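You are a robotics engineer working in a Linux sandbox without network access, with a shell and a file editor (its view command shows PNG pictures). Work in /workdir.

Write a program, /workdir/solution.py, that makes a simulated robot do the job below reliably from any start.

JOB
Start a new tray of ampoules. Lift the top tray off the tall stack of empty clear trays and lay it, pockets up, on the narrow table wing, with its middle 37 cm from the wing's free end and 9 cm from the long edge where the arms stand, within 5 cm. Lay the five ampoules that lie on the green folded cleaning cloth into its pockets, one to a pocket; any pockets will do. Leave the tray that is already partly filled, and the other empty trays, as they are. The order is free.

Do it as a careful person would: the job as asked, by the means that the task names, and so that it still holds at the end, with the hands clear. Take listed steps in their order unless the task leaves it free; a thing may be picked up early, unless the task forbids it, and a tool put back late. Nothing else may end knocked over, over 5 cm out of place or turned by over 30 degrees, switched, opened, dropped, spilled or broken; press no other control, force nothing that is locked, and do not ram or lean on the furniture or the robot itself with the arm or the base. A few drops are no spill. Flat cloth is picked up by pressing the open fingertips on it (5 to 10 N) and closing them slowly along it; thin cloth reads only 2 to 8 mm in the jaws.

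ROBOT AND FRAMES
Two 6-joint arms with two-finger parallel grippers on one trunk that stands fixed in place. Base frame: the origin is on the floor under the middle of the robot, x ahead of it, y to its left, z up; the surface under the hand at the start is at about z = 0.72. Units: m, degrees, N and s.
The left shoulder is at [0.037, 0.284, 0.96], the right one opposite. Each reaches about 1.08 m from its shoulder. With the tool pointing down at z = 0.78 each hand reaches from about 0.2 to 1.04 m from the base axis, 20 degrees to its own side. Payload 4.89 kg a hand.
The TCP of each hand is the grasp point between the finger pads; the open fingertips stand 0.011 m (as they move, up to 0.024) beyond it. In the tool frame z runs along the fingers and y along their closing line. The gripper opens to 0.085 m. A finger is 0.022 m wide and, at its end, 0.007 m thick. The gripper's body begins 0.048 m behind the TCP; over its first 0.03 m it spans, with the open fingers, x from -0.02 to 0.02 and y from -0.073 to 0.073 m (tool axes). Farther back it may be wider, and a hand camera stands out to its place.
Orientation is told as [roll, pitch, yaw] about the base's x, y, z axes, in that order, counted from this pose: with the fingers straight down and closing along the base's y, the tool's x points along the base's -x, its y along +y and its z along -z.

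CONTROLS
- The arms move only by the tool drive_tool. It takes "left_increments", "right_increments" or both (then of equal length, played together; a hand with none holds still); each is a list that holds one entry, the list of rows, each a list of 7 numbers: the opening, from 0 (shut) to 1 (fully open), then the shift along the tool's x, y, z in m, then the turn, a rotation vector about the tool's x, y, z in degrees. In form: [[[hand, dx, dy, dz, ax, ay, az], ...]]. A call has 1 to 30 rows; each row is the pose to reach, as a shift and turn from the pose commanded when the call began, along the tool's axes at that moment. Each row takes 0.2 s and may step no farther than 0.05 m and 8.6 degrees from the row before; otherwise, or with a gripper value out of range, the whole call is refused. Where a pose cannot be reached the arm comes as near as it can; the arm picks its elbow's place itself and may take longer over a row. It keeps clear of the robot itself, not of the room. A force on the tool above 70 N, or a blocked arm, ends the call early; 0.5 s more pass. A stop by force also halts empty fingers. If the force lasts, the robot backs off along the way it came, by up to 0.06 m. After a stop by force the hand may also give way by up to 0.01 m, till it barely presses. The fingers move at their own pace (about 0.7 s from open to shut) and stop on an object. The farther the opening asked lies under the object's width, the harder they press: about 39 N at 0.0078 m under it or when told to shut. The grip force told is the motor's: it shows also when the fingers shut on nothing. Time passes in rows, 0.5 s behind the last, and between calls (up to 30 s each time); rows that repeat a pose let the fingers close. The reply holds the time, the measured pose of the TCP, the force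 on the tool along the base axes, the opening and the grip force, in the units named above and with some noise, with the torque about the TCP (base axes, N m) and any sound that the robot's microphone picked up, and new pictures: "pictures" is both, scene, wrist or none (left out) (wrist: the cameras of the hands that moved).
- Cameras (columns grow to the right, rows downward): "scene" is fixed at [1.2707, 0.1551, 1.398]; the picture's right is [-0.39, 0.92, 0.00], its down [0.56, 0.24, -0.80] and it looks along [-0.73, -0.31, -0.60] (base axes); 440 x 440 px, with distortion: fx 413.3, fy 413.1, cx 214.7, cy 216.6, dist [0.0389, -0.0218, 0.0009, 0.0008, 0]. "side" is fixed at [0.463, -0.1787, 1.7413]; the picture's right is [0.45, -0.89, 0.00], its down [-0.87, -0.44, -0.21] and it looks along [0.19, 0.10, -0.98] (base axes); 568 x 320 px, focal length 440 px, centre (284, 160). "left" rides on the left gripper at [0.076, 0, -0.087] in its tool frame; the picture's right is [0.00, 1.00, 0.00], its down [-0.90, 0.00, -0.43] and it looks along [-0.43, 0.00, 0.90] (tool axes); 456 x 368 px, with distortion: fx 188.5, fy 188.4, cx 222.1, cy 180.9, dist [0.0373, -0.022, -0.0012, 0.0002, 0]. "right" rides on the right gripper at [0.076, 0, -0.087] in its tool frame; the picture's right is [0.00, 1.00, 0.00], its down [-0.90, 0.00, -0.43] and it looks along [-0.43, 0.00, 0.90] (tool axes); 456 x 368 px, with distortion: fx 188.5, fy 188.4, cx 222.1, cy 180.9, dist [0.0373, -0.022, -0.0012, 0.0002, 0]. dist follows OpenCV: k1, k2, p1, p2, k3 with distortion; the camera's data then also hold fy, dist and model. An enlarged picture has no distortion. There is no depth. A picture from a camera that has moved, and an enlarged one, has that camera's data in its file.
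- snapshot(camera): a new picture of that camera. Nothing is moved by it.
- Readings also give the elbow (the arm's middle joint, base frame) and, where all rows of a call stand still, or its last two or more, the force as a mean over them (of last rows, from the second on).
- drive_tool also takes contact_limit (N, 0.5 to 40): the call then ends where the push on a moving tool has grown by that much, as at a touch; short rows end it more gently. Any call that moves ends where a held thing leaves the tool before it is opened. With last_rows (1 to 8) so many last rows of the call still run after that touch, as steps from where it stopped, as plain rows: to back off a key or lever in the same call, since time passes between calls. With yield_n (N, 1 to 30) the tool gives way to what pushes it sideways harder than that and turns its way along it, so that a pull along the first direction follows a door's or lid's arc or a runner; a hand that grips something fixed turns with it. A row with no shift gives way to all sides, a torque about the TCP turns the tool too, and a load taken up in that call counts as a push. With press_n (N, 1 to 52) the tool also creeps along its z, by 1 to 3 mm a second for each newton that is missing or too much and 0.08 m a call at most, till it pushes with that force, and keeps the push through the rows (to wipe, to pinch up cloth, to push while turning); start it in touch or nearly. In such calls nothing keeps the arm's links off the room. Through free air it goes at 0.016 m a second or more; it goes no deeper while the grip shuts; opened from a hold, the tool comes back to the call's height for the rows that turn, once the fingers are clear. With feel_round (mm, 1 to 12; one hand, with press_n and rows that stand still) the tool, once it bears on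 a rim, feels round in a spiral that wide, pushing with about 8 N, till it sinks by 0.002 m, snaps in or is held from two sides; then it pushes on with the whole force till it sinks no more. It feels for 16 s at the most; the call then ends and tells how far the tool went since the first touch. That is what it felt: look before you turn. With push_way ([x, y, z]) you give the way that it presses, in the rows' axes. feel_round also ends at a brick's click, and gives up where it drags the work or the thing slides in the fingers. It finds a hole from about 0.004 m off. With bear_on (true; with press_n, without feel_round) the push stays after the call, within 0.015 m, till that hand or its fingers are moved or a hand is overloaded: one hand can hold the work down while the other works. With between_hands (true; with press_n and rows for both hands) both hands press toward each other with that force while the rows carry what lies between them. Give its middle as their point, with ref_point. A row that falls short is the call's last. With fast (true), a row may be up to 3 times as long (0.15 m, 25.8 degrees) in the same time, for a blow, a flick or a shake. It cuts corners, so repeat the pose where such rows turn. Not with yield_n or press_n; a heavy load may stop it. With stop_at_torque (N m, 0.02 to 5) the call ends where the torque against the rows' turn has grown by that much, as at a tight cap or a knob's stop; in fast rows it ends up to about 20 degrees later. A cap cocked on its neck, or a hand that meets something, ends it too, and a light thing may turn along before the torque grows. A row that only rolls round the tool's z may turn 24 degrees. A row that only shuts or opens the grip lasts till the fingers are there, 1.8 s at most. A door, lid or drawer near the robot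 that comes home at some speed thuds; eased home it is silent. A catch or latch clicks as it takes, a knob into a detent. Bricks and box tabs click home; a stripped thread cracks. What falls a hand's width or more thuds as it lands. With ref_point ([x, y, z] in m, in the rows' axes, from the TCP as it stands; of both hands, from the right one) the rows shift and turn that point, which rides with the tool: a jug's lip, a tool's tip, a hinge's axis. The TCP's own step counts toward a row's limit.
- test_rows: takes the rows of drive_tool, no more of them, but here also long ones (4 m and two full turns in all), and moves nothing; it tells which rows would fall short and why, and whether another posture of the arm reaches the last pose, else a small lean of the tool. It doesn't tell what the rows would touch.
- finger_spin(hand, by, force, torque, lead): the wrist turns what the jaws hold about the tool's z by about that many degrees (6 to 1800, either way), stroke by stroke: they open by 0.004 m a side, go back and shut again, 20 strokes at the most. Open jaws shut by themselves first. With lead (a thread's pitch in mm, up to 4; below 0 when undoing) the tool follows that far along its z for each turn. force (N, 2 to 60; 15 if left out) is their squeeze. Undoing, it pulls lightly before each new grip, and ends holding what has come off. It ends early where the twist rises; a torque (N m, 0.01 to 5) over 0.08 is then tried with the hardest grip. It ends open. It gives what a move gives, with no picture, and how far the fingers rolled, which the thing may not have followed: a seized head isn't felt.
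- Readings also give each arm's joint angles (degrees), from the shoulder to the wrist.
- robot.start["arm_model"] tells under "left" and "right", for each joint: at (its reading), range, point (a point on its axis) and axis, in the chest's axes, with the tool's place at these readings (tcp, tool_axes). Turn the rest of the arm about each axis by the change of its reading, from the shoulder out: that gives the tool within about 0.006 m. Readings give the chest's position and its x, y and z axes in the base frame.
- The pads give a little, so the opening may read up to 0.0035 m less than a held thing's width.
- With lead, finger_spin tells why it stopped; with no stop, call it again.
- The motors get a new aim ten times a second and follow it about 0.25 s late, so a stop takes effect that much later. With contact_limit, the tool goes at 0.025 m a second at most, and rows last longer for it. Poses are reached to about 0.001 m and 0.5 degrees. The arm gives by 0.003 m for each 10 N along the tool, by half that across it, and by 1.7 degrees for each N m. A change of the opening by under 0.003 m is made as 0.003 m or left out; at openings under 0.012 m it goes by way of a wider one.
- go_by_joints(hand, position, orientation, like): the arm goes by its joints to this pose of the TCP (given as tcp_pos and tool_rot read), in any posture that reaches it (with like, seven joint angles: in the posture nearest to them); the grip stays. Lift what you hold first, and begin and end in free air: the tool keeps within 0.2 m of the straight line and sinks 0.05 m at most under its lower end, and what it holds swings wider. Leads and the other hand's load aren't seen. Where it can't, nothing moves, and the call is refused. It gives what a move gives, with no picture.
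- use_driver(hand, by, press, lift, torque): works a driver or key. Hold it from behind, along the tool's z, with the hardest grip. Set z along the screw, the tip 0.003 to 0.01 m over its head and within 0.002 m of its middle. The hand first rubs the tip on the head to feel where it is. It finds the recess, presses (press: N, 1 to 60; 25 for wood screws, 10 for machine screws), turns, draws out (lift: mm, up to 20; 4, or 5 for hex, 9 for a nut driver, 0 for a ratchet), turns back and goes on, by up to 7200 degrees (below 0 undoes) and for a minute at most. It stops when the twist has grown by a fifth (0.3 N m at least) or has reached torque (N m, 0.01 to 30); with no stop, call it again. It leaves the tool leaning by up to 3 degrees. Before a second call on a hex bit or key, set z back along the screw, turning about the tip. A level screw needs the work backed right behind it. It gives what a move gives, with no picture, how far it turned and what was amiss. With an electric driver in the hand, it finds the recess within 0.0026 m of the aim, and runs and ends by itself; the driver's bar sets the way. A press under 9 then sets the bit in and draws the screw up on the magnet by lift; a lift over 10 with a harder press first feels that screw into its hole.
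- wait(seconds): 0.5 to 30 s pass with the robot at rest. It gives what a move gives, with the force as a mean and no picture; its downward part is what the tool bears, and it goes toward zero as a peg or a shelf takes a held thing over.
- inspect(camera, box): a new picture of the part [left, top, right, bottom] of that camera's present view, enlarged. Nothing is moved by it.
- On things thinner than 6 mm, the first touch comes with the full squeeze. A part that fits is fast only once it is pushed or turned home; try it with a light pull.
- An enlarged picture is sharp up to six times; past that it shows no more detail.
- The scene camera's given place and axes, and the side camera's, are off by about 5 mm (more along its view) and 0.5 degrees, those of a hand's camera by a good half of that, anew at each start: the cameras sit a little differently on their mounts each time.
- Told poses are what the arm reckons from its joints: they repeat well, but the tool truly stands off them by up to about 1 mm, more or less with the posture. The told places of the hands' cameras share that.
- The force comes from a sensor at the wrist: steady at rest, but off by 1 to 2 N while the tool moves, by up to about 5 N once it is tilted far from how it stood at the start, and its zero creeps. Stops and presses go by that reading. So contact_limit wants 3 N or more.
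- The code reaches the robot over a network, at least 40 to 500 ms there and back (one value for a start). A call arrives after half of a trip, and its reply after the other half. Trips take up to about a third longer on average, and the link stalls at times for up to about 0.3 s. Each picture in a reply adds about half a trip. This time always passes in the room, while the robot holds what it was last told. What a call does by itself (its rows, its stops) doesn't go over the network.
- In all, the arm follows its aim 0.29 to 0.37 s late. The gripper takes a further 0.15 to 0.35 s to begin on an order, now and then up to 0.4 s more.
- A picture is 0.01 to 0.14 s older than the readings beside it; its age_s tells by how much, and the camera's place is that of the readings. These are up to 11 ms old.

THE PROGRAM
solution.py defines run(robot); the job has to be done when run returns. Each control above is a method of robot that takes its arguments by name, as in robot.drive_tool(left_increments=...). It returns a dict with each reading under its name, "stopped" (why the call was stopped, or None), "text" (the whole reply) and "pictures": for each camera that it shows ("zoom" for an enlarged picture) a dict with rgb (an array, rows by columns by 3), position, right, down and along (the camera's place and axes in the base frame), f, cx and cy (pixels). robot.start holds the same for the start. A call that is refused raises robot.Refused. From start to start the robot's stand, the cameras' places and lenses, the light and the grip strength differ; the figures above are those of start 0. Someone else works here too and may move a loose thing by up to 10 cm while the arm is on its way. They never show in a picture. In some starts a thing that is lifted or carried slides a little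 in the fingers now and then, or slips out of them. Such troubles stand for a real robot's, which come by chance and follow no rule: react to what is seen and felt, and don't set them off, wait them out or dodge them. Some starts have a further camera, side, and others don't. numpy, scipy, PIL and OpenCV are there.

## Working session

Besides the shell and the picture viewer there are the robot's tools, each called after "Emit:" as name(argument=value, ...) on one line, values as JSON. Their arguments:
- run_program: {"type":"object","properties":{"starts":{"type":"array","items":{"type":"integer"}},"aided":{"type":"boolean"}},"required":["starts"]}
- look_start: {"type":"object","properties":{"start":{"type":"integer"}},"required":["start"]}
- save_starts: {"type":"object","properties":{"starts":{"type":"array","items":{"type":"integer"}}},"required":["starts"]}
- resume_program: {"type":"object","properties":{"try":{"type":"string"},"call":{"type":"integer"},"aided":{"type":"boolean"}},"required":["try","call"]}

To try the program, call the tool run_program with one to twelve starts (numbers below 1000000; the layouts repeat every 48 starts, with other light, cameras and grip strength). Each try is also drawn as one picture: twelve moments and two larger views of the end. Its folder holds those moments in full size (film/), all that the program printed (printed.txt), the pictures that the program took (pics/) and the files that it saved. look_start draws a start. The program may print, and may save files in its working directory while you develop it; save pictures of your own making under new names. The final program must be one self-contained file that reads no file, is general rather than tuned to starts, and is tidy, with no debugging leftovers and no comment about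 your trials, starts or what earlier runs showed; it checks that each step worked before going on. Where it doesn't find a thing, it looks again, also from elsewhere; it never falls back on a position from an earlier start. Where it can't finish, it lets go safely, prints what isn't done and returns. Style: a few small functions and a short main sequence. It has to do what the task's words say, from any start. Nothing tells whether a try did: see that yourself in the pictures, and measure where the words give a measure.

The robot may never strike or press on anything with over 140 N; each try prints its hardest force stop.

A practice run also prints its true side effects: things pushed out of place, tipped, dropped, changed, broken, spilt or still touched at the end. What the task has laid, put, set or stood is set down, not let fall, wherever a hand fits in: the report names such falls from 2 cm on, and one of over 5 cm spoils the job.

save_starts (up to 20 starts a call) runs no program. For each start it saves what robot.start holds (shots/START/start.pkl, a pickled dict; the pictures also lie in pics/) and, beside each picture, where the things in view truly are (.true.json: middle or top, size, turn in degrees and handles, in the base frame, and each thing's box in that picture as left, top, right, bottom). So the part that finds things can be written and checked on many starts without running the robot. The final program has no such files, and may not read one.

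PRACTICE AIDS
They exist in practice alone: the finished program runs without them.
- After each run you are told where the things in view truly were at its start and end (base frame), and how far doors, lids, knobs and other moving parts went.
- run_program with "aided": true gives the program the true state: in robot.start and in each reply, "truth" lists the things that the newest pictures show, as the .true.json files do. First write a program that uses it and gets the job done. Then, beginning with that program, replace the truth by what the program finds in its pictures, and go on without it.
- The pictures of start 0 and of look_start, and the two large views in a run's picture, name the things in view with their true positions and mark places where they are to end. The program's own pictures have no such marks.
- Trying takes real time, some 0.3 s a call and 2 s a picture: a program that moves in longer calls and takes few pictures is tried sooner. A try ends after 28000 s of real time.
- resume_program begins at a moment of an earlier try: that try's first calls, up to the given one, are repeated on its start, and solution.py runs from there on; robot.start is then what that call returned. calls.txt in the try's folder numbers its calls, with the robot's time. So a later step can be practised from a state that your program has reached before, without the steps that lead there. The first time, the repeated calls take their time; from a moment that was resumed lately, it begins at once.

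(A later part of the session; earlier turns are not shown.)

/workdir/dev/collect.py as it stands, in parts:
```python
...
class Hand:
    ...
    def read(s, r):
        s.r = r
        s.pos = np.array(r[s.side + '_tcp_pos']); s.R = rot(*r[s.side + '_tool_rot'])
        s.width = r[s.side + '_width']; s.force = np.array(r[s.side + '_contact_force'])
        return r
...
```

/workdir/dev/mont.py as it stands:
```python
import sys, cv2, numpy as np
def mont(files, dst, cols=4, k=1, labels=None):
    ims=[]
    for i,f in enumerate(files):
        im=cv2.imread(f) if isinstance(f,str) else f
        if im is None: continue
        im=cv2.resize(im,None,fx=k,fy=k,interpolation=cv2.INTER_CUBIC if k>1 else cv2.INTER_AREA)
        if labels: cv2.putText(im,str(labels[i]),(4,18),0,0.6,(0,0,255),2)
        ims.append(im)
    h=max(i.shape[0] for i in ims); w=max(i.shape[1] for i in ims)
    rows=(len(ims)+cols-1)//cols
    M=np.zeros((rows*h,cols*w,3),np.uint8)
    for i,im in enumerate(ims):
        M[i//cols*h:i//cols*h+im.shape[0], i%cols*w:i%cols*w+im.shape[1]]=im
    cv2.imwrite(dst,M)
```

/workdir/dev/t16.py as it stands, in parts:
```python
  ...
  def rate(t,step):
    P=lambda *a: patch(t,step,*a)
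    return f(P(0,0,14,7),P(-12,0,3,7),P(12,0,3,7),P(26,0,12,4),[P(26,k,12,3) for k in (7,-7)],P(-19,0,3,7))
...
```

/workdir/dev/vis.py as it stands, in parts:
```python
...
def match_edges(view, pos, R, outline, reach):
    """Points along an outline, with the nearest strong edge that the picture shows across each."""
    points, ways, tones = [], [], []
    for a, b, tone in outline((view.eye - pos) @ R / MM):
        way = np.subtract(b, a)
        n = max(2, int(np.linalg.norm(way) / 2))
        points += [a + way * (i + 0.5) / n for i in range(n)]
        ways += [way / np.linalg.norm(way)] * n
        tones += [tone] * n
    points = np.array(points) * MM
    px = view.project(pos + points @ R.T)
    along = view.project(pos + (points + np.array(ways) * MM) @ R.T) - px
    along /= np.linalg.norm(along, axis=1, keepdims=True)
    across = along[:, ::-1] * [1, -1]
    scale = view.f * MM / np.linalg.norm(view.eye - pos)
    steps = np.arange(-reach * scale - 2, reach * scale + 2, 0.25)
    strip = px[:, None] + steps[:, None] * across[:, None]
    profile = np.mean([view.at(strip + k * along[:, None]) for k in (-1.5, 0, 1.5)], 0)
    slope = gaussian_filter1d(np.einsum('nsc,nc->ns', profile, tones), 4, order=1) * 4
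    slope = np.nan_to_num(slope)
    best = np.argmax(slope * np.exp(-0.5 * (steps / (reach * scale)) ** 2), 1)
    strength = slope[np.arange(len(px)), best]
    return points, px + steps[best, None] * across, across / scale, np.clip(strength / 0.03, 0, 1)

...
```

View /workdir/view/a.png

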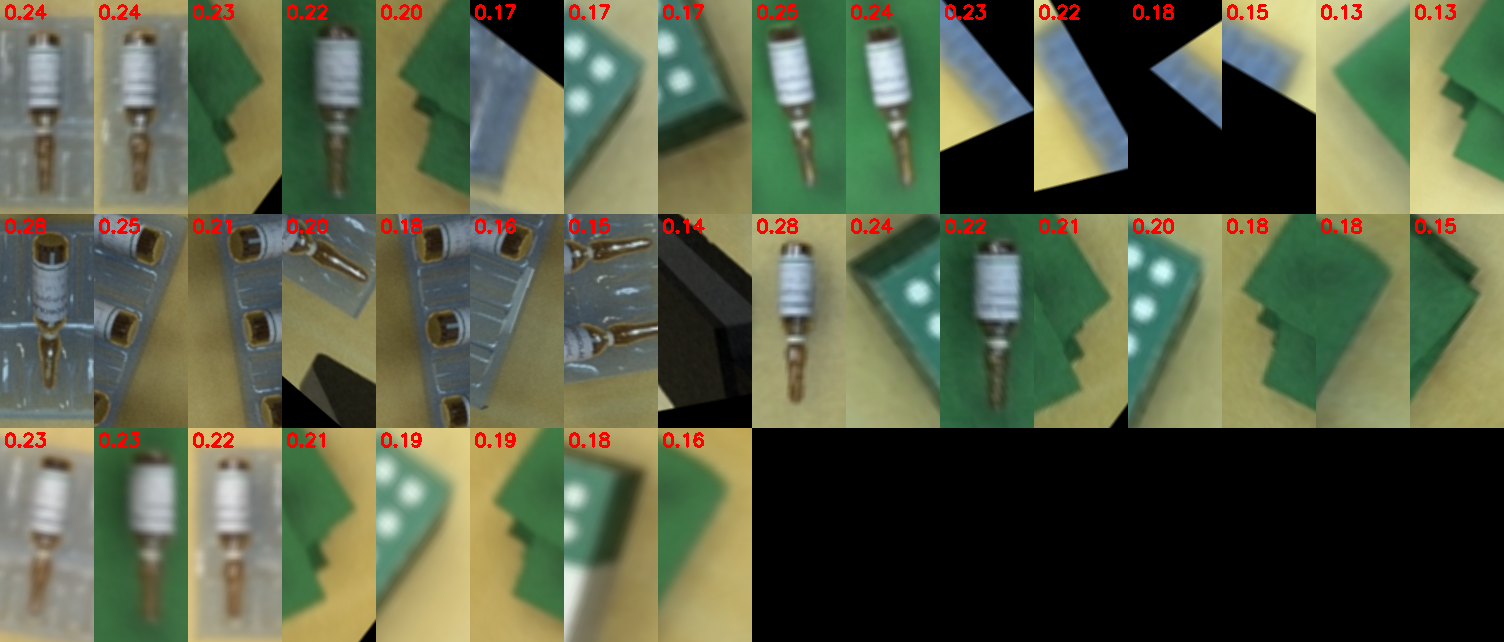

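```bash
mkdir -p /workdir/dev && cd /workdir/dev && cat > sol.py <<'E'
"""Lay the top tray of the tall stack on the table wing and fill it with the five ampoules from the cloth.

Lengths are in mm and angles in degrees. A tray's frame sits in the middle of its rim, with x along the
pockets towards their neck ends. An ampoule's frame sits in its middle, with x towards its tip.
"""
from collections import namedtuple

import cv2
import numpy as np
from scipy.ndimage import gaussian_filter1d
from scipy.spatial.transform import Rotation

TABLE = 720
FROM_FREE_END, FROM_LONG_EDGE = 370, 90
AMPOULES = 5
TRAY_WIDTH, TRAY_LENGTH, TRAY_HEIGHT = 59.2, 141.2, 7
POCKETS = np.arange(-58.5, 59, 13)
LABEL = -12
UP = np.array([0.0, 0.0, 1.0])
YELLOW, RED, LIGHT = np.eye(3, dtype=np.float32)
AMBER = RED + YELLOW / 2


class Unfinished(Exception):
    """The job cannot go on."""


# ---------------------------------------------------------------- geometry

def turn(x=0.0, y=0.0, z=0.0):
    return Rotation.from_rotvec([x, y, z], degrees=True).as_matrix()


class Pose(namedtuple("Pose", "pos R")):
    def __matmul__(self, other):
        return Pose(self.place(other.pos), self.R @ other.R)

    def place(self, points):
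        return self.pos + np.asarray(points, float) @ self.R.T

    def local(self, points):
        return (points - self.pos) @ self.R

    def inverse(self):
        return Pose(-self.pos @ self.R, self.R.T)

    def shifted(self, x=0.0, y=0.0, z=0.0):
        return Pose(self.place([x, y, z]), self.R)

    def turned(self, x=0.0, y=0.0, z=0.0):
        return Pose(self.pos, self.R @ turn(x, y, z))

    def at_height(self, z):
        return Pose(np.array([*self.pos[:2], z]), self.R)

    def levelled(self):
        return level(self.pos, np.degrees(np.arctan2(self.R[1, 0], self.R[0, 0])))

    def apart(self, other):
        return np.linalg.norm((self.pos - other.pos)[:2])


def level(pos, yaw=0.0):
    return Pose(np.array(pos, float), turn(z=yaw))


# ---------------------------------------------------------------- pictures

class View:
    """An undistorted picture as yellowness, redness and lightness, with its camera's pose."""

    def __init__(self, picture, camera):
        rgb = cv2.GaussianBlur(picture["rgb"].astype(np.float32), (0, 0), 0.7)
        r, g, b = np.log(rgb + 10).transpose(2, 0, 1)
        self.tones = np.dstack([(r + g) / 2 - b, r - g, (rgb.mean(2) + 1) / 128])
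        self.camera, self.f, self.centre = camera, picture["f"], np.array([picture["cx"], picture["cy"]])

    def project(self, points):
        p = self.camera.local(points)
        return self.centre + self.f * p[..., :2] / np.maximum(p[..., 2:], 1)

    def on_table(self, pixels):
        rays = np.insert((pixels - self.centre) / self.f, 2, 1, axis=1) @ self.camera.R.T
        return self.camera.pos + rays * (TABLE - self.camera.pos[2]) / rays[:, 2:]

    def sample(self, pixels):
        pixels = pixels.astype(np.float32)
        return cv2.remap(self.tones, pixels[..., 0], pixels[..., 1], cv2.INTER_LINEAR,
                         borderMode=cv2.BORDER_REPLICATE)

    def plan(self, pose, xs, ys):
        """The tones on a grid in the pose's x-y plane."""
        return self.sample(self.project(pose.place(np.stack(np.broadcast_arrays(xs[:, None], ys, 0), -1))))


def match_edges(view, pose, outline, reach):
    """Points on the outline, and for each the picture's nearest edge, its normal and its weight."""
    points, ways, tones = [], [], []
    for a, b, tone in outline(pose.local(view.camera.pos)):
        way = np.subtract(b, a)
        n = max(2, int(np.linalg.norm(way) / 2))
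        points += [a + way * (i + 0.5) / n for i in range(n)]
        ways += [way / np.linalg.norm(way)] * n
        tones += [tone] * n
    pixels = view.project(pose.place(points))
    along = view.project(pose.place(np.add(points, ways))) - pixels
    along /= np.linalg.norm(along, axis=1, keepdims=True)
    across = along[:, ::-1] * [1, -1]
    scale = view.f / np.linalg.norm(view.camera.pos - pose.pos)
    steps = np.arange(-reach * scale - 2, reach * scale + 2, 0.25)
    strips = pixels[:, None] + steps[:, None] * across[:, None]
    profiles = np.mean([view.sample(strips + k * along[:, None]) for k in (-1.5, 0, 1.5)], 0)
    slopes = 4 * gaussian_filter1d(np.einsum("nsc,nc->ns", profiles, tones), 4, order=1)
    best = np.argmax(slopes * np.exp(-0.5 * (steps / (reach * scale)) ** 2), 1)
    weights = np.clip(slopes[np.arange(len(best)), best] / 0.03, 0, 1)
    return np.array(points), pixels + steps[best, None] * across, across / scale, weights


def fit(views, outline, guess, slack, reach):
    """The pose near the guess that lays the outline on the pictures' edges, and the share that agrees."""
    def pose(x):
        return guess.shifted(*x[:3]).turned(*x[3:])

    def misses(x):
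        return np.concatenate([((view.project(pose(x).place(points)) - pixels) * across).sum(1)
                               for view, (points, pixels, across, _) in zip(views, edges)])

    x, stiffness = np.zeros(6), (0.5 / np.array(slack)) ** 2
    for reach in [*np.geomspace(reach, 1, 5), 1]:
        edges = [match_edges(view, pose(x), outline, reach) for view in views]
        weights = np.concatenate([found[3] for found in edges])
        for _ in range(3):
            miss = misses(x)
            slope = np.array([(misses(x + step) - miss) / 0.01 for step in np.eye(6) * 0.01])
            pull = slope * weights / (1 + (miss / (0.3 * reach)) ** 2)
            x = x - np.linalg.solve(pull @ slope.T + np.diag(stiffness), pull @ miss + stiffness * x)
    return pose(x), np.mean(weights * (np.abs(misses(x)) < 0.5))


def search(views, rate, middle, half, step, heights, yaws, least):
    """Level poses round the middle that the rating likes in all views, the best first."""
    span, hits = np.arange(-half, half + step, step), []
    for frame in (level([*middle[:2], z], yaw) for z in heights for yaw in yaws):
        score = np.mean([rate(view.plan(frame, span, span), step) for view in views], 0)
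        for i, j in np.argwhere((score > least) & (score == cv2.dilate(score, np.ones((7, 7))))):
            hits.append((score[i, j], frame.shifted(span[i], span[j])))
    kept = []
    for _, pose in sorted(hits, key=lambda hit: -hit[0]):
        if all(pose.apart(other) > 6 * step for other in kept):
            kept.append(pose)
    return kept


def patch(plan, step, x, y, length, width):
    """For each cell of a plan, the mean over the rectangle that lies at (x, y) from it."""
    mean = cv2.blur(plan, (int(width / step) | 1, int(length / step) | 1))
    return np.roll(mean, (-round(x / step), -round(y / step)), (0, 1))


# ---------------------------------------------------------------- what things look like
# An outline lists edges (start, end, tone) as seen from the eye; the tone rises to the edge's left.

def finger_outline(eye):
    edges = [((9.6, 49.5, 10.4), (9.6, 43.6, 10.4)), ((7, 42.6, 10.7), (-6, 42.6, 10.7)),
             ((-10.5, 42.6, 5.7), (-10.5, 42.6, -5.3))]
    mirror = np.array([1, -1, 1])
    return [edge for a, b in edges for edge in ((b, a, LIGHT), (mirror * a, mirror * b, LIGHT))]


def tray_outline(eye, stacked=False):
    corners = np.array([(1, 1, 0), (1, -1, 0), (-1, -1, 0), (-1, 1, 0), (1, 1, 0)]) * [TRAY_WIDTH, TRAY_LENGTH, 0] / 2
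    edges = []
    for a, b in zip(corners, corners[1:]):
        middle = (a + b) / 2
        if not stacked or (middle - eye) @ middle / np.linalg.norm(middle) > 0.2 * eye[2]:
            edges.append((a, b, YELLOW))
    return edges


def stack_outline(eye):
    """Only those edges of a tray that hide whatever lies under it."""
    return tray_outline(eye, stacked=True)


def ampoule_outline(eye):
    def at(x, radius, angle):
        angle = np.arctan2(eye[1], eye[2]) + np.radians(angle)
        return np.array([x, radius * np.sin(angle), radius * np.cos(angle)])

    edges = [(at(24.7, 1, 90), at(24.7, 1, -90), -AMBER)]
    for angle in (-50, -25, 0, 25):
        edges += [(at(-21.2, 5.5, angle), at(-21.2, 5.5, angle + 25), YELLOW),
                  (at(-2.7, 5.5, angle + 25), at(-2.7, 5.5, angle), YELLOW)]
    for a, b in (((-24, 5.2), (-22, 5.2)), ((8, 3.3), (13, 2.6)), ((13, 2.6), (22, 2.3))):
        edges += [(at(*a, 90), at(*b, 90), -AMBER), (at(*b, -90), at(*a, -90), -AMBER)]
    return edges


def rate_tray(plan, step):
    """Clear plastic takes yellow out of what lies under it, on all four sides of a rectangle."""
    dx, dy = (np.clip((np.roll(plan @ YELLOW, -1, k) - np.roll(plan @ YELLOW, 1, k)) / 0.15, -1, 1) for k in (0, 1))
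    sides = [sign * side for sign in (1, -1)
             for side in (patch(dx, step, sign * TRAY_WIDTH / 2, 0, 0, TRAY_LENGTH),
                          patch(dy, step, 0, sign * TRAY_LENGTH / 2, TRAY_WIDTH, 0))]
    return (np.mean(sides, 0) + np.min(sides, 0)) / 2


def rate_label(plan, step):
    """A white label between an amber foot and shoulder, with a thin amber neck beyond."""
    def darker(a, b):
        return 1 - (a @ LIGHT) / (b @ LIGHT)

    def stands_out(a, b):
        return np.maximum((a - b) @ RED, darker(a, b))

    label, foot, behind, shoulder, neck, left, right = (patch(plan, step, *box) for box in (
        (0, 0, 14, 7), (-12, 0, 3, 7), (-19, 0, 3, 7), (12, 0, 3, 7), (26, 0, 12, 4), (26, 7, 12, 3), (26, -7, 12, 3)))
    return np.min([(foot - label) @ YELLOW, (shoulder - label) @ YELLOW, (neck - label) @ YELLOW,
                   darker(foot, label), 3 * darker(shoulder, label), stands_out(foot, behind),
                   2 * stands_out(neck, left), 2 * stands_out(neck, right), 0.5 - np.abs(label @ RED)], 0)


def spot_ampoules(views, middle, half, heights):
    labels = search(views, rate_label, middle, half, 1.5, heights, range(-180, 180, 10), 0.13)
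    return [label.shifted(-LABEL) for label in labels]


def spot_trays(views, middle, half, heights):
    return search(views, rate_tray, middle, half, 2, heights, range(-90, 90, 4), 0.5)
E
cat > off.py <<'E'
import sys, pickle, numpy as np, cv2, time
sys.path.insert(0,'/workdir/dev')
from sol import *
from mont import mont
np.set_printoptions(linewidth=200,suppress=True)
S=(1,3,5,7,8,9,11,12)
DD={s:pickle.load(open(f'/workdir/runs/012_start{s}/data.pkl','rb')) for s in S}
def told(p): return Pose(np.array(p['position'])*1000,np.array([p[k] for k in('right','down','along')]).T)
FIX={}
for s in S:
    for n,side in (('calL','left'),('calR','right')):
        p=DD[s][n]; tool=Pose(p['tcp']*1000,p['R']); seen,q=fit([View(p,told(p))],finger_outline,tool,[4,4,4,.4,.4,.4],14)
        assert q>.9,(s,n,q)
        FIX[s,side]=told(p).inverse()@tool@seen.inverse()@told(p)
def view(s,n): p=DD[s][n]; return View(p,told(p)@FIX[s,p['side']])
def ypr(R): return np.round(Rotation.from_matrix(R).as_euler('xyz',degrees=True),1)
E
cat > t17.py <<'E'
from off import *
for pic in ('search','cloth','end0'):
    res=[]
    for s in S:
        o=DD[s]['o']*1000; v=view(s,pic)
        sc=[]
        T=search([v],rate_label,o,300,1.5,[720+{'search':15,'end0':8}.get(pic,27)],range(-180,180,10),.05)
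        T=[(rate_label(v.plan(t,np.arange(-45,46,1.5),np.arange(-45,46,1.5)),1.5)[30,30],t.shifted(12)) for t in T]
        tru=np.array([t['centre'] for t in DD[s][pic]['truth'] if t['name']=='ampoule'])*1000
        beg=lambda p: abs(p[0]-o[0]+16)<35 and abs(p[1]-o[1]+118)<75
        ok=lambda p: np.linalg.norm((tru-p.pos)[:,:2],axis=1).min()<9 and p.R[0,0]>.9
        good=[q for q,p in T if ok(p) and not beg(p.pos)]; bad=[q for q,p in T if not ok(p) and not beg(p.pos)]
        res.append(f'{len(good)}:{min(good+[9]):.2f}/{max(bad+[0]):.2f}')
    print(pic,*res)
for s in S:
    o=DD[s]['o']*1000; V=[view(s,f'stack{i}') for i in (0,2)]; t0=time.time()
    T=spot_trays(V,o+[100,-60,0],130,range(727,805,7)); t1=time.time()-t0
    p,q=fit(V,stack_outline,T[0],[10,10,10,5,5,10],8)
    print(s,len(T),np.round(T[0].pos-o),np.round(p.pos-o-[116,-49,54],1),ypr(p.R),round(q,2),round(t1,1))
r=[]
for s in S:
    o=DD[s]['o']*1000
    for k,a in enumerate([(-54, 125), (-54, 260), (6, 190), (-54, 170)]):
        V=[view(s,f'amp{k}{n}') for n in 'ab']; c=o+[*a,25.2]; t0=time.time()
        T=spot_ampoules(V,c+[-8,3,0],50,range(726,756,4)); t1=time.time()-t0
        p,q=fit(V,ampoule_outline,T[0],[5,5,10,.1,10,10],3)
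        r.append([len(T),*(T[0].pos-c),*(p.pos-c),*ypr(p.R)[1:],q,t1])
print(np.round(np.mean(r,0),2),np.round(np.std(r,0),2),sep='\n')
E
python t17.py
```

```text
search 6:0.11/0.15 5:0.33/0.17 5:0.24/0.16 5:0.18/0.13 5:0.25/0.15 5:0.23/0.17 5:0.32/0.20 5:0.19/0.18
cloth 5:0.29/0.10 5:0.32/0.08 5:0.31/0.10 4:0.24/0.26 5:0.30/0.07 5:0.28/0.17 5:0.32/0.15 5:0.26/0.08
end0 4:0.38/0.20 4:0.24/0.20 4:0.28/0.24 4:0.28/0.16 4:0.33/0.20 4:0.28/0.19 4:0.38/0.26 4:0.38/0.22
1 1 [116. -47.  56.] [0.7 1.2 0.4] [-0.1 -3.8  2.4] 1.0 1.5
3 2 [112. -50.  42.] [-1.7  0.2 -4.7] [-0.2  8.6  2.3] 0.82 1.5
5 2 [114. -48.  49.] [ 0.4  2.3 -2.1] [-3.8 -0.4  3.2] 0.76 1.4
7 2 [118. -47.  49.] [-0.8  0.9 -0.9] [-0.4 -4.7  2.1] 0.96 1.4
8 2 [116. -47.  56.] [-1.   1.1  0.5] [ 0.3 -3.6  2.3] 1.0 1.3
9 2 [118. -47.  49.] [-0.1 -0.1  1. ] [-0.3 -3.7  2.3] 1.0 1.1
11 2 [114. -48.  49.] [-2.2  3.4 -5.6] [-0.9 -4.   2.4] 0.91 1.2
12 1 [110. -52.  35.] [ -3.2  -1.7 -14.2] [-3.2  4.5  3.1] 0.71 1.1
[ 3.91  0.72  4.58  4.3   0.45  4.31  0.31 -0.97 -0.72  0.94  0.3 ]
[ 1.42  0.88 13.72  2.4   0.3  13.57  0.7   1.31  2.78  0.14  0.01]
```

```bash
cd /workdir/dev && python - <<'E'
s=open('sol.py').read()
s=s.replace("from scipy.spatial.transform import Rotation\n","from scipy.spatial.transform import Rotation\nfrom scipy.stats import siegelslopes\n")
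s=s.replace('''    def on_table(self, pixels):
        rays = np.insert((pixels - self.centre) / self.f, 2, 1, axis=1) @ self.camera.R.T
        return self.camera.pos + rays * (TABLE - self.camera.pos[2]) / rays[:, 2:]

''','')
s=s.replace('''    edges = [((9.6, 49.5, 10.4), (9.6, 43.6, 10.4)), ((7, 42.6, 10.7), (-6, 42.6, 10.7)),
             ((-10.5, 42.6, 5.7), (-10.5, 42.6, -5.3))]''','''    edges = [((-9.6, 49.5, -10.4), (-9.6, 43.6, -10.4)), ((-7, 42.6, -10.7), (6, 42.6, -10.7)),
             ((10.5, 42.6, -5.7), (10.5, 42.6, 5.3))]''')
i=s.index('def spot_ampoules')
s=s[:i]+'''def spot_ampoules(views, middle, half, heights):
    labels = search(views, rate_label, middle, half, 1.5, heights, range(-180, 180, 10), 0.17)
    return [label.shifted(-LABEL) for label in labels]


def spot_trays(views, middle, half, heights):
    return search(views, rate_tray, middle, half, 2, heights, range(-90, 90, 4), 0.45)


def measure_ampoules(views, middle, half):
    found = []
    for spot in spot_ampoules(views, middle, half, TABLE + np.arange(6, 36, 4)):
        guesses = [spot.shifted(z=-3), spot.shifted(2 * LABEL, z=-3).turned(z=180)]
        pose, agreement = best_fit(views, ampoule_outline, guesses, [5, 5, 10, 0.1, 10, 10], 3)
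        if agreement > 0.6 and all(pose.apart(other) > 5 for other in found):
            found.append(pose)
    return found


def measure_trays(views, middle, half, outline):
    found = []
    for spot in spot_trays(views, middle, half, TABLE + np.arange(7, 80, 7))[:5]:
        guesses = [spot.shifted(z=z) for z in (0, 6, 12, 18, 24)]
        pose, agreement = best_fit(views, outline, guesses, [10, 10, 10, 10, 10, 10], 8)
        if agreement > 0.75:
            found.append(pose)
    return found


def necks_ahead(views, tray):
    """Whether the band without pocket walls, where the ampoules' necks begin, lies on the tray's +x side."""
    def ripple(side):
        band = np.mean([view.plan(tray, side * np.arange(3.0, 9), np.arange(-62, 62, 0.5)) for view in views], (0, 1))
        return np.median(np.abs(gaussian_filter1d(band @ YELLOW, 2, order=1)))

    return ripple(1) < ripple(-1)


def largest_patch(mask):
    mask = cv2.morphologyEx(mask.astype(np.uint8), cv2.MORPH_OPEN, np.ones((3, 3)))
    _, labels, stats, _ = cv2.connectedComponentsWithStats(mask)
    return labels == 1 + np.argmax(np.append(stats[1:, cv2.CC_STAT_AREA], 0))


def wing_corner(view):
    """Where the near long edge meets the free end, x across the wing; None if that is not in view."""
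    xs, ys = np.arange(200.0, 1200, 4), np.arange(-600.0, 700, 4)
    yellow, red, light = view.plan(level([0, 0, TABLE]), xs, ys).transpose(2, 0, 1)
    wood = yellow * light >= np.percentile(yellow * light, 92)
    top = largest_patch((yellow > np.median(yellow[wood]) / 2.5) & (light > np.median(light[wood]) / 2)
                        & (np.abs(red - np.median(red[wood])) < 0.13))
    rows, columns = top.sum(1) > 40, top.sum(0) > 25
    if not rows.any() or not columns.any():
        return None
    near, end = xs[top.argmax(0)][columns], np.median(ys[-1 - top[:, ::-1].argmax(1)][rows])
    slope, offset = siegelslopes(near, ys[columns])
    corner = level([offset + slope * end, end, TABLE], -np.degrees(np.arctan(slope)))
    straight = np.median(np.abs(near - offset - slope * ys[columns])) < 4
    in_view = np.abs(view.project(corner.pos) / view.centre - 1).max() < 0.9
    return corner.shifted(-RIM, RIM) if straight and in_view else None
'''
s=s.replace('''def search(views,''','''def best_fit(views, outline, guesses, slack, reach):
    return max((fit(views, outline, guess, slack, reach) for guess in guesses), key=lambda found: found[1])


def search(views,''')
s=s.replace("LABEL = -12\n","LABEL = -12\nRIM = 5\n")
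open('sol.py','w').write(s)
s=open('off.py').read()
s=s.replace("tool=Pose(p['tcp']*1000,p['R'])","tool=Pose(p['tcp']*1000,p['R']@np.diag([-1.,1,-1]))")
open('off.py','w').write(s)
E
cat > t18.py <<'E'
from off import *
import json
for s in S:
    o=DD[s]['o']*1000; V=[view(s,f'stack{i}') for i in (0,2)]; t0=time.time()
    T=measure_trays(V,o+[100,-60,0],130,stack_outline); t1=time.time()-t0
    print(s,[(np.round(p.pos-o-[116,-49,54],1),ypr(p.R)) for p in T],round(t1,1))
r=[]
for s in S:
    o=DD[s]['o']*1000
    for k,a in enumerate([(-54, 125), (-54, 260), (6, 190), (-54, 170)]):
        V=[view(s,f'amp{k}{n}') for n in 'ab']; c=o+[*a,25.2]; t0=time.time()
        T=measure_ampoules(V,c+[-8,3,0],50); t1=time.time()-t0
        p=min(T,key=lambda p:p.apart(level(c)))
        r.append([len(T),*(p.pos-c),*ypr(p.R)[1:],t1])
print(np.round(np.mean(r,0),2),np.round(np.std(r,0),2),sep='\n')
for s in S[1:]:
    o=DD[s]['o']*1000; g=o+[-110,-40,7]
    V=[view(s,n) for n in('laid0','laid1')]; t=measure_trays(V,g,130,stack_outline)[0]
    V2=[view(s,n) for n in('end0','end1')]; t2=measure_trays(V2,g,130,tray_outline)[0]; t0=time.time()
    A=measure_ampoules(V2,g,110)
    print(s,np.round(t.pos-g,1),necks_ahead(V,t),np.round(t2.pos-g,1),[tuple(np.round([*t2.local(a.pos),ypr(t2.R.T@a.R)[1]],1).tolist()) for a in A],round(time.time()-t0,1))
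E=[]
for s in S:
    o=DD[s]['o']*1000; c=wing_corner(view(s,'overL')); print(s,np.round(c.pos-o-[-200,330,0]),ypr(c.R)[2],end='; ')
for s in range(60):
    d=pickle.load(open(f'/workdir/shots/{s}/start.pkl','rb')); p=d['pictures']['left']
    o=np.array([t for t in json.load(open(f'/workdir/shots/{s}/pics/000_scene.true.json'))['things'] if 'wing' in t['name']][0]['top'])*1000
    c=wing_corner(View(p,told(p)))
    E.append(None if c is None else tuple(np.round([*(c.shifted(90,-370).pos-o-[-110,-40,0])[:2],ypr(c.R)[2]]).astype(int).tolist()))
print(E)
E
python t18.py
```

```text
1 [(array([0.7, 1.2, 0.4]), array([-0. , -3.8,  2.4])), (array([ -4.3,  -9.8, -18.4]), array([ 0.2, -4. ,  2.4]))] 1.4
3 [(array([-1.5, -0.2, -0.3]), array([-0.1, -3.6,  2.2])), (array([-3.7, -4.8, -7.3]), array([ 0.2, -3.7,  2.3])), (array([-13.3, -19.9, -35.7]), array([-0.6, -4.3,  2.6]))] 1.6
5 [(array([0.7, 0.4, 0.3]), array([ 0.2, -3.6,  1.8])), (array([-1.4, -3.8, -6.6]), array([ 0.4, -3.6,  1.9]))] 1.5
7 [(array([-0.7,  0.9, -0.8]), array([-0.5, -4. ,  2.1])), (array([-2.4, -3.8, -8.6]), array([-0.3, -4. ,  2.1]))] 1.6
8 [(array([-1. ,  1.1,  0.5]), array([ 0.3, -3.7,  2.3])), (array([-3.3, -2.6, -6.3]), array([ 0.1, -5. ,  2.5]))] 1.4
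9 [(array([-0.1, -0.1,  1. ]), array([-0.3, -3.8,  2.3])), (array([ -5.5, -11.1, -17.6]), array([ 0.2, -4.6,  2.3]))] 1.6
11 [(array([0.3, 1.8, 0.2]), array([ 0. , -3.7,  2.3])), (array([-1.7, -2.6, -6.6]), array([ 0.2, -3.5,  2.4]))] 1.7
12 [(array([-3.9, -0.6, -3.9]), array([ -0.5, -14.7,   2.4])), (array([-2.1, -4.5, -6.8]), array([-0.3, -4.3,  2.3]))] 1.6
[ 1.41  0.43 -0.02  0.33 -0.6  -0.19  0.45]
[0.49 0.27 0.43 0.49 0.32 0.19 0.04]
3 [-0.1  0.1 -0.2] True [ 0.5  0.2 -0.7] [(1.1, 19.3, 0.8, 1.6), (1.1, -32.4, 0.7, 1.6), (0.3, -58.0, 0.7, 1.9), (-1.8, -6.1, 2.1, 13.0)] 1.4
5 [1.3 0.2 0.1] True [-0.2 -0.4 -0.5] [(1.7, -58.4, -0.0, -0.9), (1.4, 19.8, 0.1, -1.2), (0.1, -32.2, 0.3, -2.5), (-1.9, -6.7, 1.3, 10.1)] 1.5
7 [ 0.1  1.4 -0.5] True [ 0.3  1.1 -0.5] [(1.0, 19.3, -0.6, -2.6), (1.7, -32.8, -0.7, -0.7), (-0.3, -58.7, -0.4, -1.0), (-0.6, -6.9, 0.9, 8.3)] 1.3
8 [-1.1  1.   0.2] True [-0.6 -0.7 -0.1] [(1.2, 19.4, 0.2, -0.7), (-1.1, -6.0, 1.4, 9.8), (0.4, -58.0, 0.4, -1.4), (1.7, -32.6, 0.2, -0.3)] 1.3
9 [-0.9 -0.1  1. ] True [ 0.1 -0.4 -1.2] [(1.6, -32.5, -0.2, -0.5), (1.2, 19.5, 0.1, -1.1), (-0.2, -58.4, 0.4, -3.4), (-0.9, -6.5, 0.9, 10.3)] 1.4
11 [0.9 1.6 0.1] True [-0.6 -0.3  0.2] [(-0.6, -32.6, 0.1, -0.3), (1.8, 19.3, 0.2, -0.2), (0.1, -58.4, 0.1, -0.4), (-1.1, -6.6, 1.3, 10.5)] 1.3
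12 [ 0.6 -0.4 -0.1] True [-0.2 -0.5 -1.3] [(-0.3, -58.5, 0.0, -0.8), (1.4, 19.7, 0.0, -0.9), (-0.5, -6.4, 0.1, -0.7), (0.6, -32.8, 0.1, -1.7), (85.2, -44.6, 6.6, 0.3)] 1.4
1 [13. -7.  0.] 0.0; 3 [ 9. -5.  0.] 0.0; 5 [11. -5.  0.] 0.0; 7 [ 9. -7.  0.] 0.0; 8 [ 9. -3.  0.] 0.0; 9 [ 9. -5.  0.] 0.0; 11 [11. -5.  0.] 0.0; 12 [ 9. -7.  0.] 0.0; [(13, -7, 0), (13, -7, 0), (13, -7, 0), (13, -5, 0), (9, -5, 0), (11, -5, 0), (9, -7, 0), (13, -3, 0), (9, -11, 0), (13, -5, 0), (17, -9, 0), (11, -9, 0), (13, -7, 0), (9, -3, 0), (13, -3, 0), (17, -5, 0), None, (15, -5, 0), None, (13, 1, 0), (49, -7, 0), (5, -1, 0), None, (15, -1, 0), (9, -3, 0), (9, -3, 0), (13, -7, 0), (13, -5, 0), (13, -1, 0), (11, -5, 0), (13, -7, 0), (13, -3, 0), (13, -9, 0), (13, -1, 0), (15, -9, 0), (9, -9, 0), (17, -5, 0), (15, -1, 0), (13, -5, 0), (13, -5, 0), (11, -9, 0), (1, -5, 0), (7, -1, 0), (13, -5, 0), (11, -5, 0), (11, -1, 0), (15, -1, 0), (11, -5, 0), (13, -3, 0), (9, -3, 0), (13, -11, 0), (9, -5, 0), None, (11, -5, 0), None, (9, -11, 0), None, (9, -5, 0), (13, -5, 0), (11, -1, 0)]
```

```bash
cd /workdir/dev; cat > t19.py <<'E'
from off import *
for s in (12,7,5):
    o=DD[s]['o']*1000; V=[view(s,f'stack{i}') for i in (0,2)]
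    p,q=fit(V,stack_outline,level(o+[116,-49,54],2).turned(y=-4),[10]*6,3)
    print(s,'near',np.round(V[1].plan(p,np.arange(-34,-20,1.),np.arange(-50,50,1.)).mean(1)[:,0],2))
    print(s,'far ',np.round(V[0].plan(p,-np.arange(-34,-20,1.),np.arange(-50,50,1.)).mean(1)[:,0],2))
    print(s,'end ',np.round(V[0].plan(p,np.arange(-20,20,1.),np.arange(75,61,-1.)).mean(0)[:,0],2))
    print(s,'end ',np.round(V[0].plan(p,np.arange(-20,20,1.),-np.arange(75,61,-1.)).mean(0)[:,0],2))
s=5;o=DD[s]['o']*1000
v=view(s,'search'); print(np.round(v.plan(level(o),np.arange(-206,-180,2.),np.arange(-50,50,1.)).mean(1).T,2))
v=view(s,'cloth'); print(np.round(v.plan(level(o),np.arange(-100,0,2.),np.arange(316,338,2.)).mean(0).T,2))
E
python t19.py
```

```text
12 near [ 0.42  0.42  0.42  0.39  0.22 -0.1  -0.28 -0.39 -0.44 -0.48 -0.53 -0.57 -0.59 -0.6 ]
12 far  [ 0.34  0.35  0.35  0.34  0.27  0.13  0.08  0.1   0.14  0.12 -0.01 -0.09 -0.11 -0.18]
12 end  [ 0.4   0.39  0.39  0.38  0.26  0.06 -0.05 -0.15 -0.24 -0.3  -0.38 -0.42 -0.46 -0.5 ]
12 end  [ 0.4   0.4   0.4   0.36  0.26  0.13  0.06  0.02 -0.07 -0.14 -0.16 -0.22 -0.28 -0.29]
7 near [ 0.28  0.28  0.28  0.25  0.11 -0.15 -0.34 -0.41 -0.45 -0.45 -0.48 -0.52 -0.51 -0.5 ]
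7 far  [ 0.37  0.37  0.38  0.37  0.31  0.18  0.12  0.12  0.15  0.13  0.01 -0.07 -0.11 -0.17]
7 end  [ 0.3   0.3   0.28  0.26  0.18  0.04 -0.07 -0.17 -0.28 -0.37 -0.43 -0.49 -0.5  -0.48]
7 end  [ 0.35  0.35  0.35  0.31  0.22  0.1   0.04 -0.   -0.1  -0.16 -0.18 -0.23 -0.3  -0.31]
5 near [ 0.41  0.41  0.4   0.36  0.19 -0.09 -0.26 -0.39 -0.47 -0.53 -0.59 -0.62 -0.64 -0.65]
5 far  [ 0.39  0.39  0.39  0.38  0.29  0.14  0.08  0.09  0.12  0.08 -0.06 -0.13 -0.17 -0.25]
5 end  [ 0.37  0.37  0.36  0.35  0.28  0.06 -0.06 -0.19 -0.28 -0.39 -0.46 -0.52 -0.56 -0.58]
5 end  [ 0.35  0.35  0.35  0.31  0.21  0.09  0.01 -0.04 -0.14 -0.21 -0.24 -0.29 -0.36 -0.39]
[[-0.05 -0.05 -0.05 -0.05 -0.05 -0.05 -0.05 -0.05 -0.05 -0.07  0.01  0.33  0.42]
 [-0.06 -0.05 -0.05 -0.05 -0.05 -0.06 -0.06 -0.05 -0.04 -0.05 -0.03  0.05  0.06]
 [ 0.89  0.9   0.91  0.91  0.92  0.93  0.94  0.96  1.26  1.44  1.43  1.26  1.24]]
[[ 0.49  0.5   0.51  0.48  0.18 -0.11 -0.15 -0.1   0.2   0.29  0.29]
 [ 0.05  0.05  0.05  0.05 -0.01 -0.09 -0.11 -0.07  0.1   0.13  0.13]
 [ 0.83  0.83  0.82  0.83  0.92  1.09  1.05  0.66  0.27  0.27  0.27]]
```

```bash
cd /workdir/dev && python - <<'E'
s=open('sol.py').read()
s=s.replace("YELLOW, RED, LIGHT = np.eye(3, dtype=np.float32)","YELLOW, RED, LIGHT, WOOD = np.eye(4, dtype=np.float32)")
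s=s.replace('''        self.tones = np.dstack([(r + g) / 2 - b, r - g, (rgb.mean(2) + 1) / 128])
''','''        yellow = (r + g) / 2 - b
        wood = 0.4 * np.tanh((yellow - np.percentile(yellow, 75)) / 0.4)
        self.tones = np.dstack([yellow, r - g, (rgb.mean(2) + 1) / 128, wood]).astype(np.float32)
''')
s=s.replace("edges.append((a, b, YELLOW))","edges.append((a, b, WOOD))")
s=s.replace("np.roll(plan @ YELLOW, -1, k) - np.roll(plan @ YELLOW, 1, k)","np.roll(plan @ WOOD, -1, k) - np.roll(plan @ WOOD, 1, k)")
s=s.replace("yellow, red, light = view","yellow, red, light, _ = view")
s=s.replace("RIM = 5","RIM = 8")
open('sol.py','w').write(s)
E
cat > t20.py <<'E'
from off import *
import sol
for s in S:
    o=DD[s]['o']*1000; V=[view(s,f'stack{i}') for i in (0,2)]
    T=spot_trays(V,o+[100,-60,0],130,TABLE + np.arange(7, 80, 7))
    print(s,[np.round(t.pos-o).tolist() for t in T],end=' ')
    for dz in (-18,-12,-6,0,6,12):
        p,q=fit(V,stack_outline,level(o+[113,-51,54+dz],0),[10]*6,8); print(f'{(p.pos-o)[2]-54:.1f}/{q:.2f}',end=' ')
    print()
out={}
for s in S[1:]:
    o=DD[s]['o']*1000; top=o+[116,-49,54]; g=o+[-110,-40,7]
    for N in (['stack0','stack2'],['laid0','laid1'],['hover0'],['hover3'],['end0','end1']):
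        V=[view(s,n) for n in N]; st='stack' in N[0]; c=top if st else g
        p,q=fit(V,stack_outline if len(N)==2 and 'end' not in N[0] else tray_outline,level(c+[1,1,0]),[10]*6,8)
        t=DD[s]['touchR' if DD[s][N[0]]['side']=='right' else 'touchL']
        out.setdefault('+'.join(N),[]).append([*(p.pos-c),(p.pos-c)[2]-(t[0][2]*1000-730.7),*ypr(p.R),q])
for k,v in out.items(): print(f'{k:14}',np.round(np.mean(v,0),2),np.round(np.std(v,0),2))
for s in (1,7):
    o=DD[s]['o']*1000; print([(np.round(t.pos-o).tolist(),ypr(t.R)[2]) for t in spot_trays([view(s,'search')],o,300,[727,745,765])])
E
python t20.py
```

```text
1 [[116.0, -47.0, 56.0]] -5.6/0.76 -1.2/0.76 1.0/1.00 1.0/1.00 1.0/1.00 1.0/1.00 
3 [[116.0, -49.0, 56.0]] -0.8/0.87 0.2/1.00 0.2/1.00 0.2/1.00 0.2/1.00 0.2/1.00 
5 [[118.0, -47.0, 56.0]] -1.3/0.76 -0.8/0.84 0.9/1.00 0.9/1.00 0.9/1.00 0.9/1.00 
7 [[116.0, -47.0, 56.0]] -7.6/0.88 -7.6/0.88 -2.9/0.76 -0.3/0.96 -0.3/0.96 -0.3/0.96 
8 [[116.0, -47.0, 56.0]] -5.7/0.77 -4.4/0.71 1.0/1.00 1.0/1.00 1.0/1.00 1.0/1.00 
9 [[116.0, -49.0, 56.0]] -1.6/0.72 -0.5/0.72 1.5/1.00 1.5/1.00 1.5/1.00 1.5/1.00 
11 [[118.0, -47.0, 56.0]] -5.6/0.77 -1.9/0.73 0.7/1.00 0.7/1.00 0.7/1.00 0.7/1.00 
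12 [[116.0, -49.0, 56.0]] -1.8/0.74 -1.6/0.75 0.5/1.00 0.5/1.00 0.5/1.00 0.5/1.00 
stack0+stack2  [-0.53  0.47  0.64  0.14 -0.11 -3.69  2.13  0.99] [0.73 0.81 0.55 0.43 0.23 0.1  0.17 0.02]
laid0+laid1    [ 0.09  0.57  0.4  -0.1   0.01 -0.07  0.11  0.99] [0.83 0.74 0.46 0.29 0.12 0.25 0.29 0.01]
hover0         [-1.85 -0.2   1.48  1.5  -1.19 -1.26 -0.61  0.84] [0.58 0.49 0.55 0.41 0.12 0.47 0.22 0.  ]
hover3         [-1.12 -0.23  0.05  0.07  0.43 -1.99  0.44  0.87] [0.51 0.48 0.39 0.32 0.18 0.52 0.23 0.01]
end0+end1      [-0.36 -0.14 -0.35 -0.34  0.01 -1.84  0.1   0.98] [0.43 0.52 0.46 0.3  0.14 0.7  0.27 0.02]
[([-16.0, -119.0, 7.0], np.float64(2.0)), ([12.0, -44.0, 25.0], np.float64(2.0)), ([44.0, -212.0, 25.0], np.float64(-90.0)), ([104.0, 164.0, 45.0], np.float64(2.0))]
[([-18.0, -119.0, 7.0], np.float64(2.0)), ([-111.0, -38.0, 7.0], np.float64(-2.0)), ([42.0, -212.0, 25.0], np.float64(-90.0)), ([102.0, 164.0, 45.0], np.float64(2.0)), ([50.0, -226.0, 7.0], np.float64(-90.0)), ([-66.0, -74.0, 25.0], np.float64(-90.0))]
```

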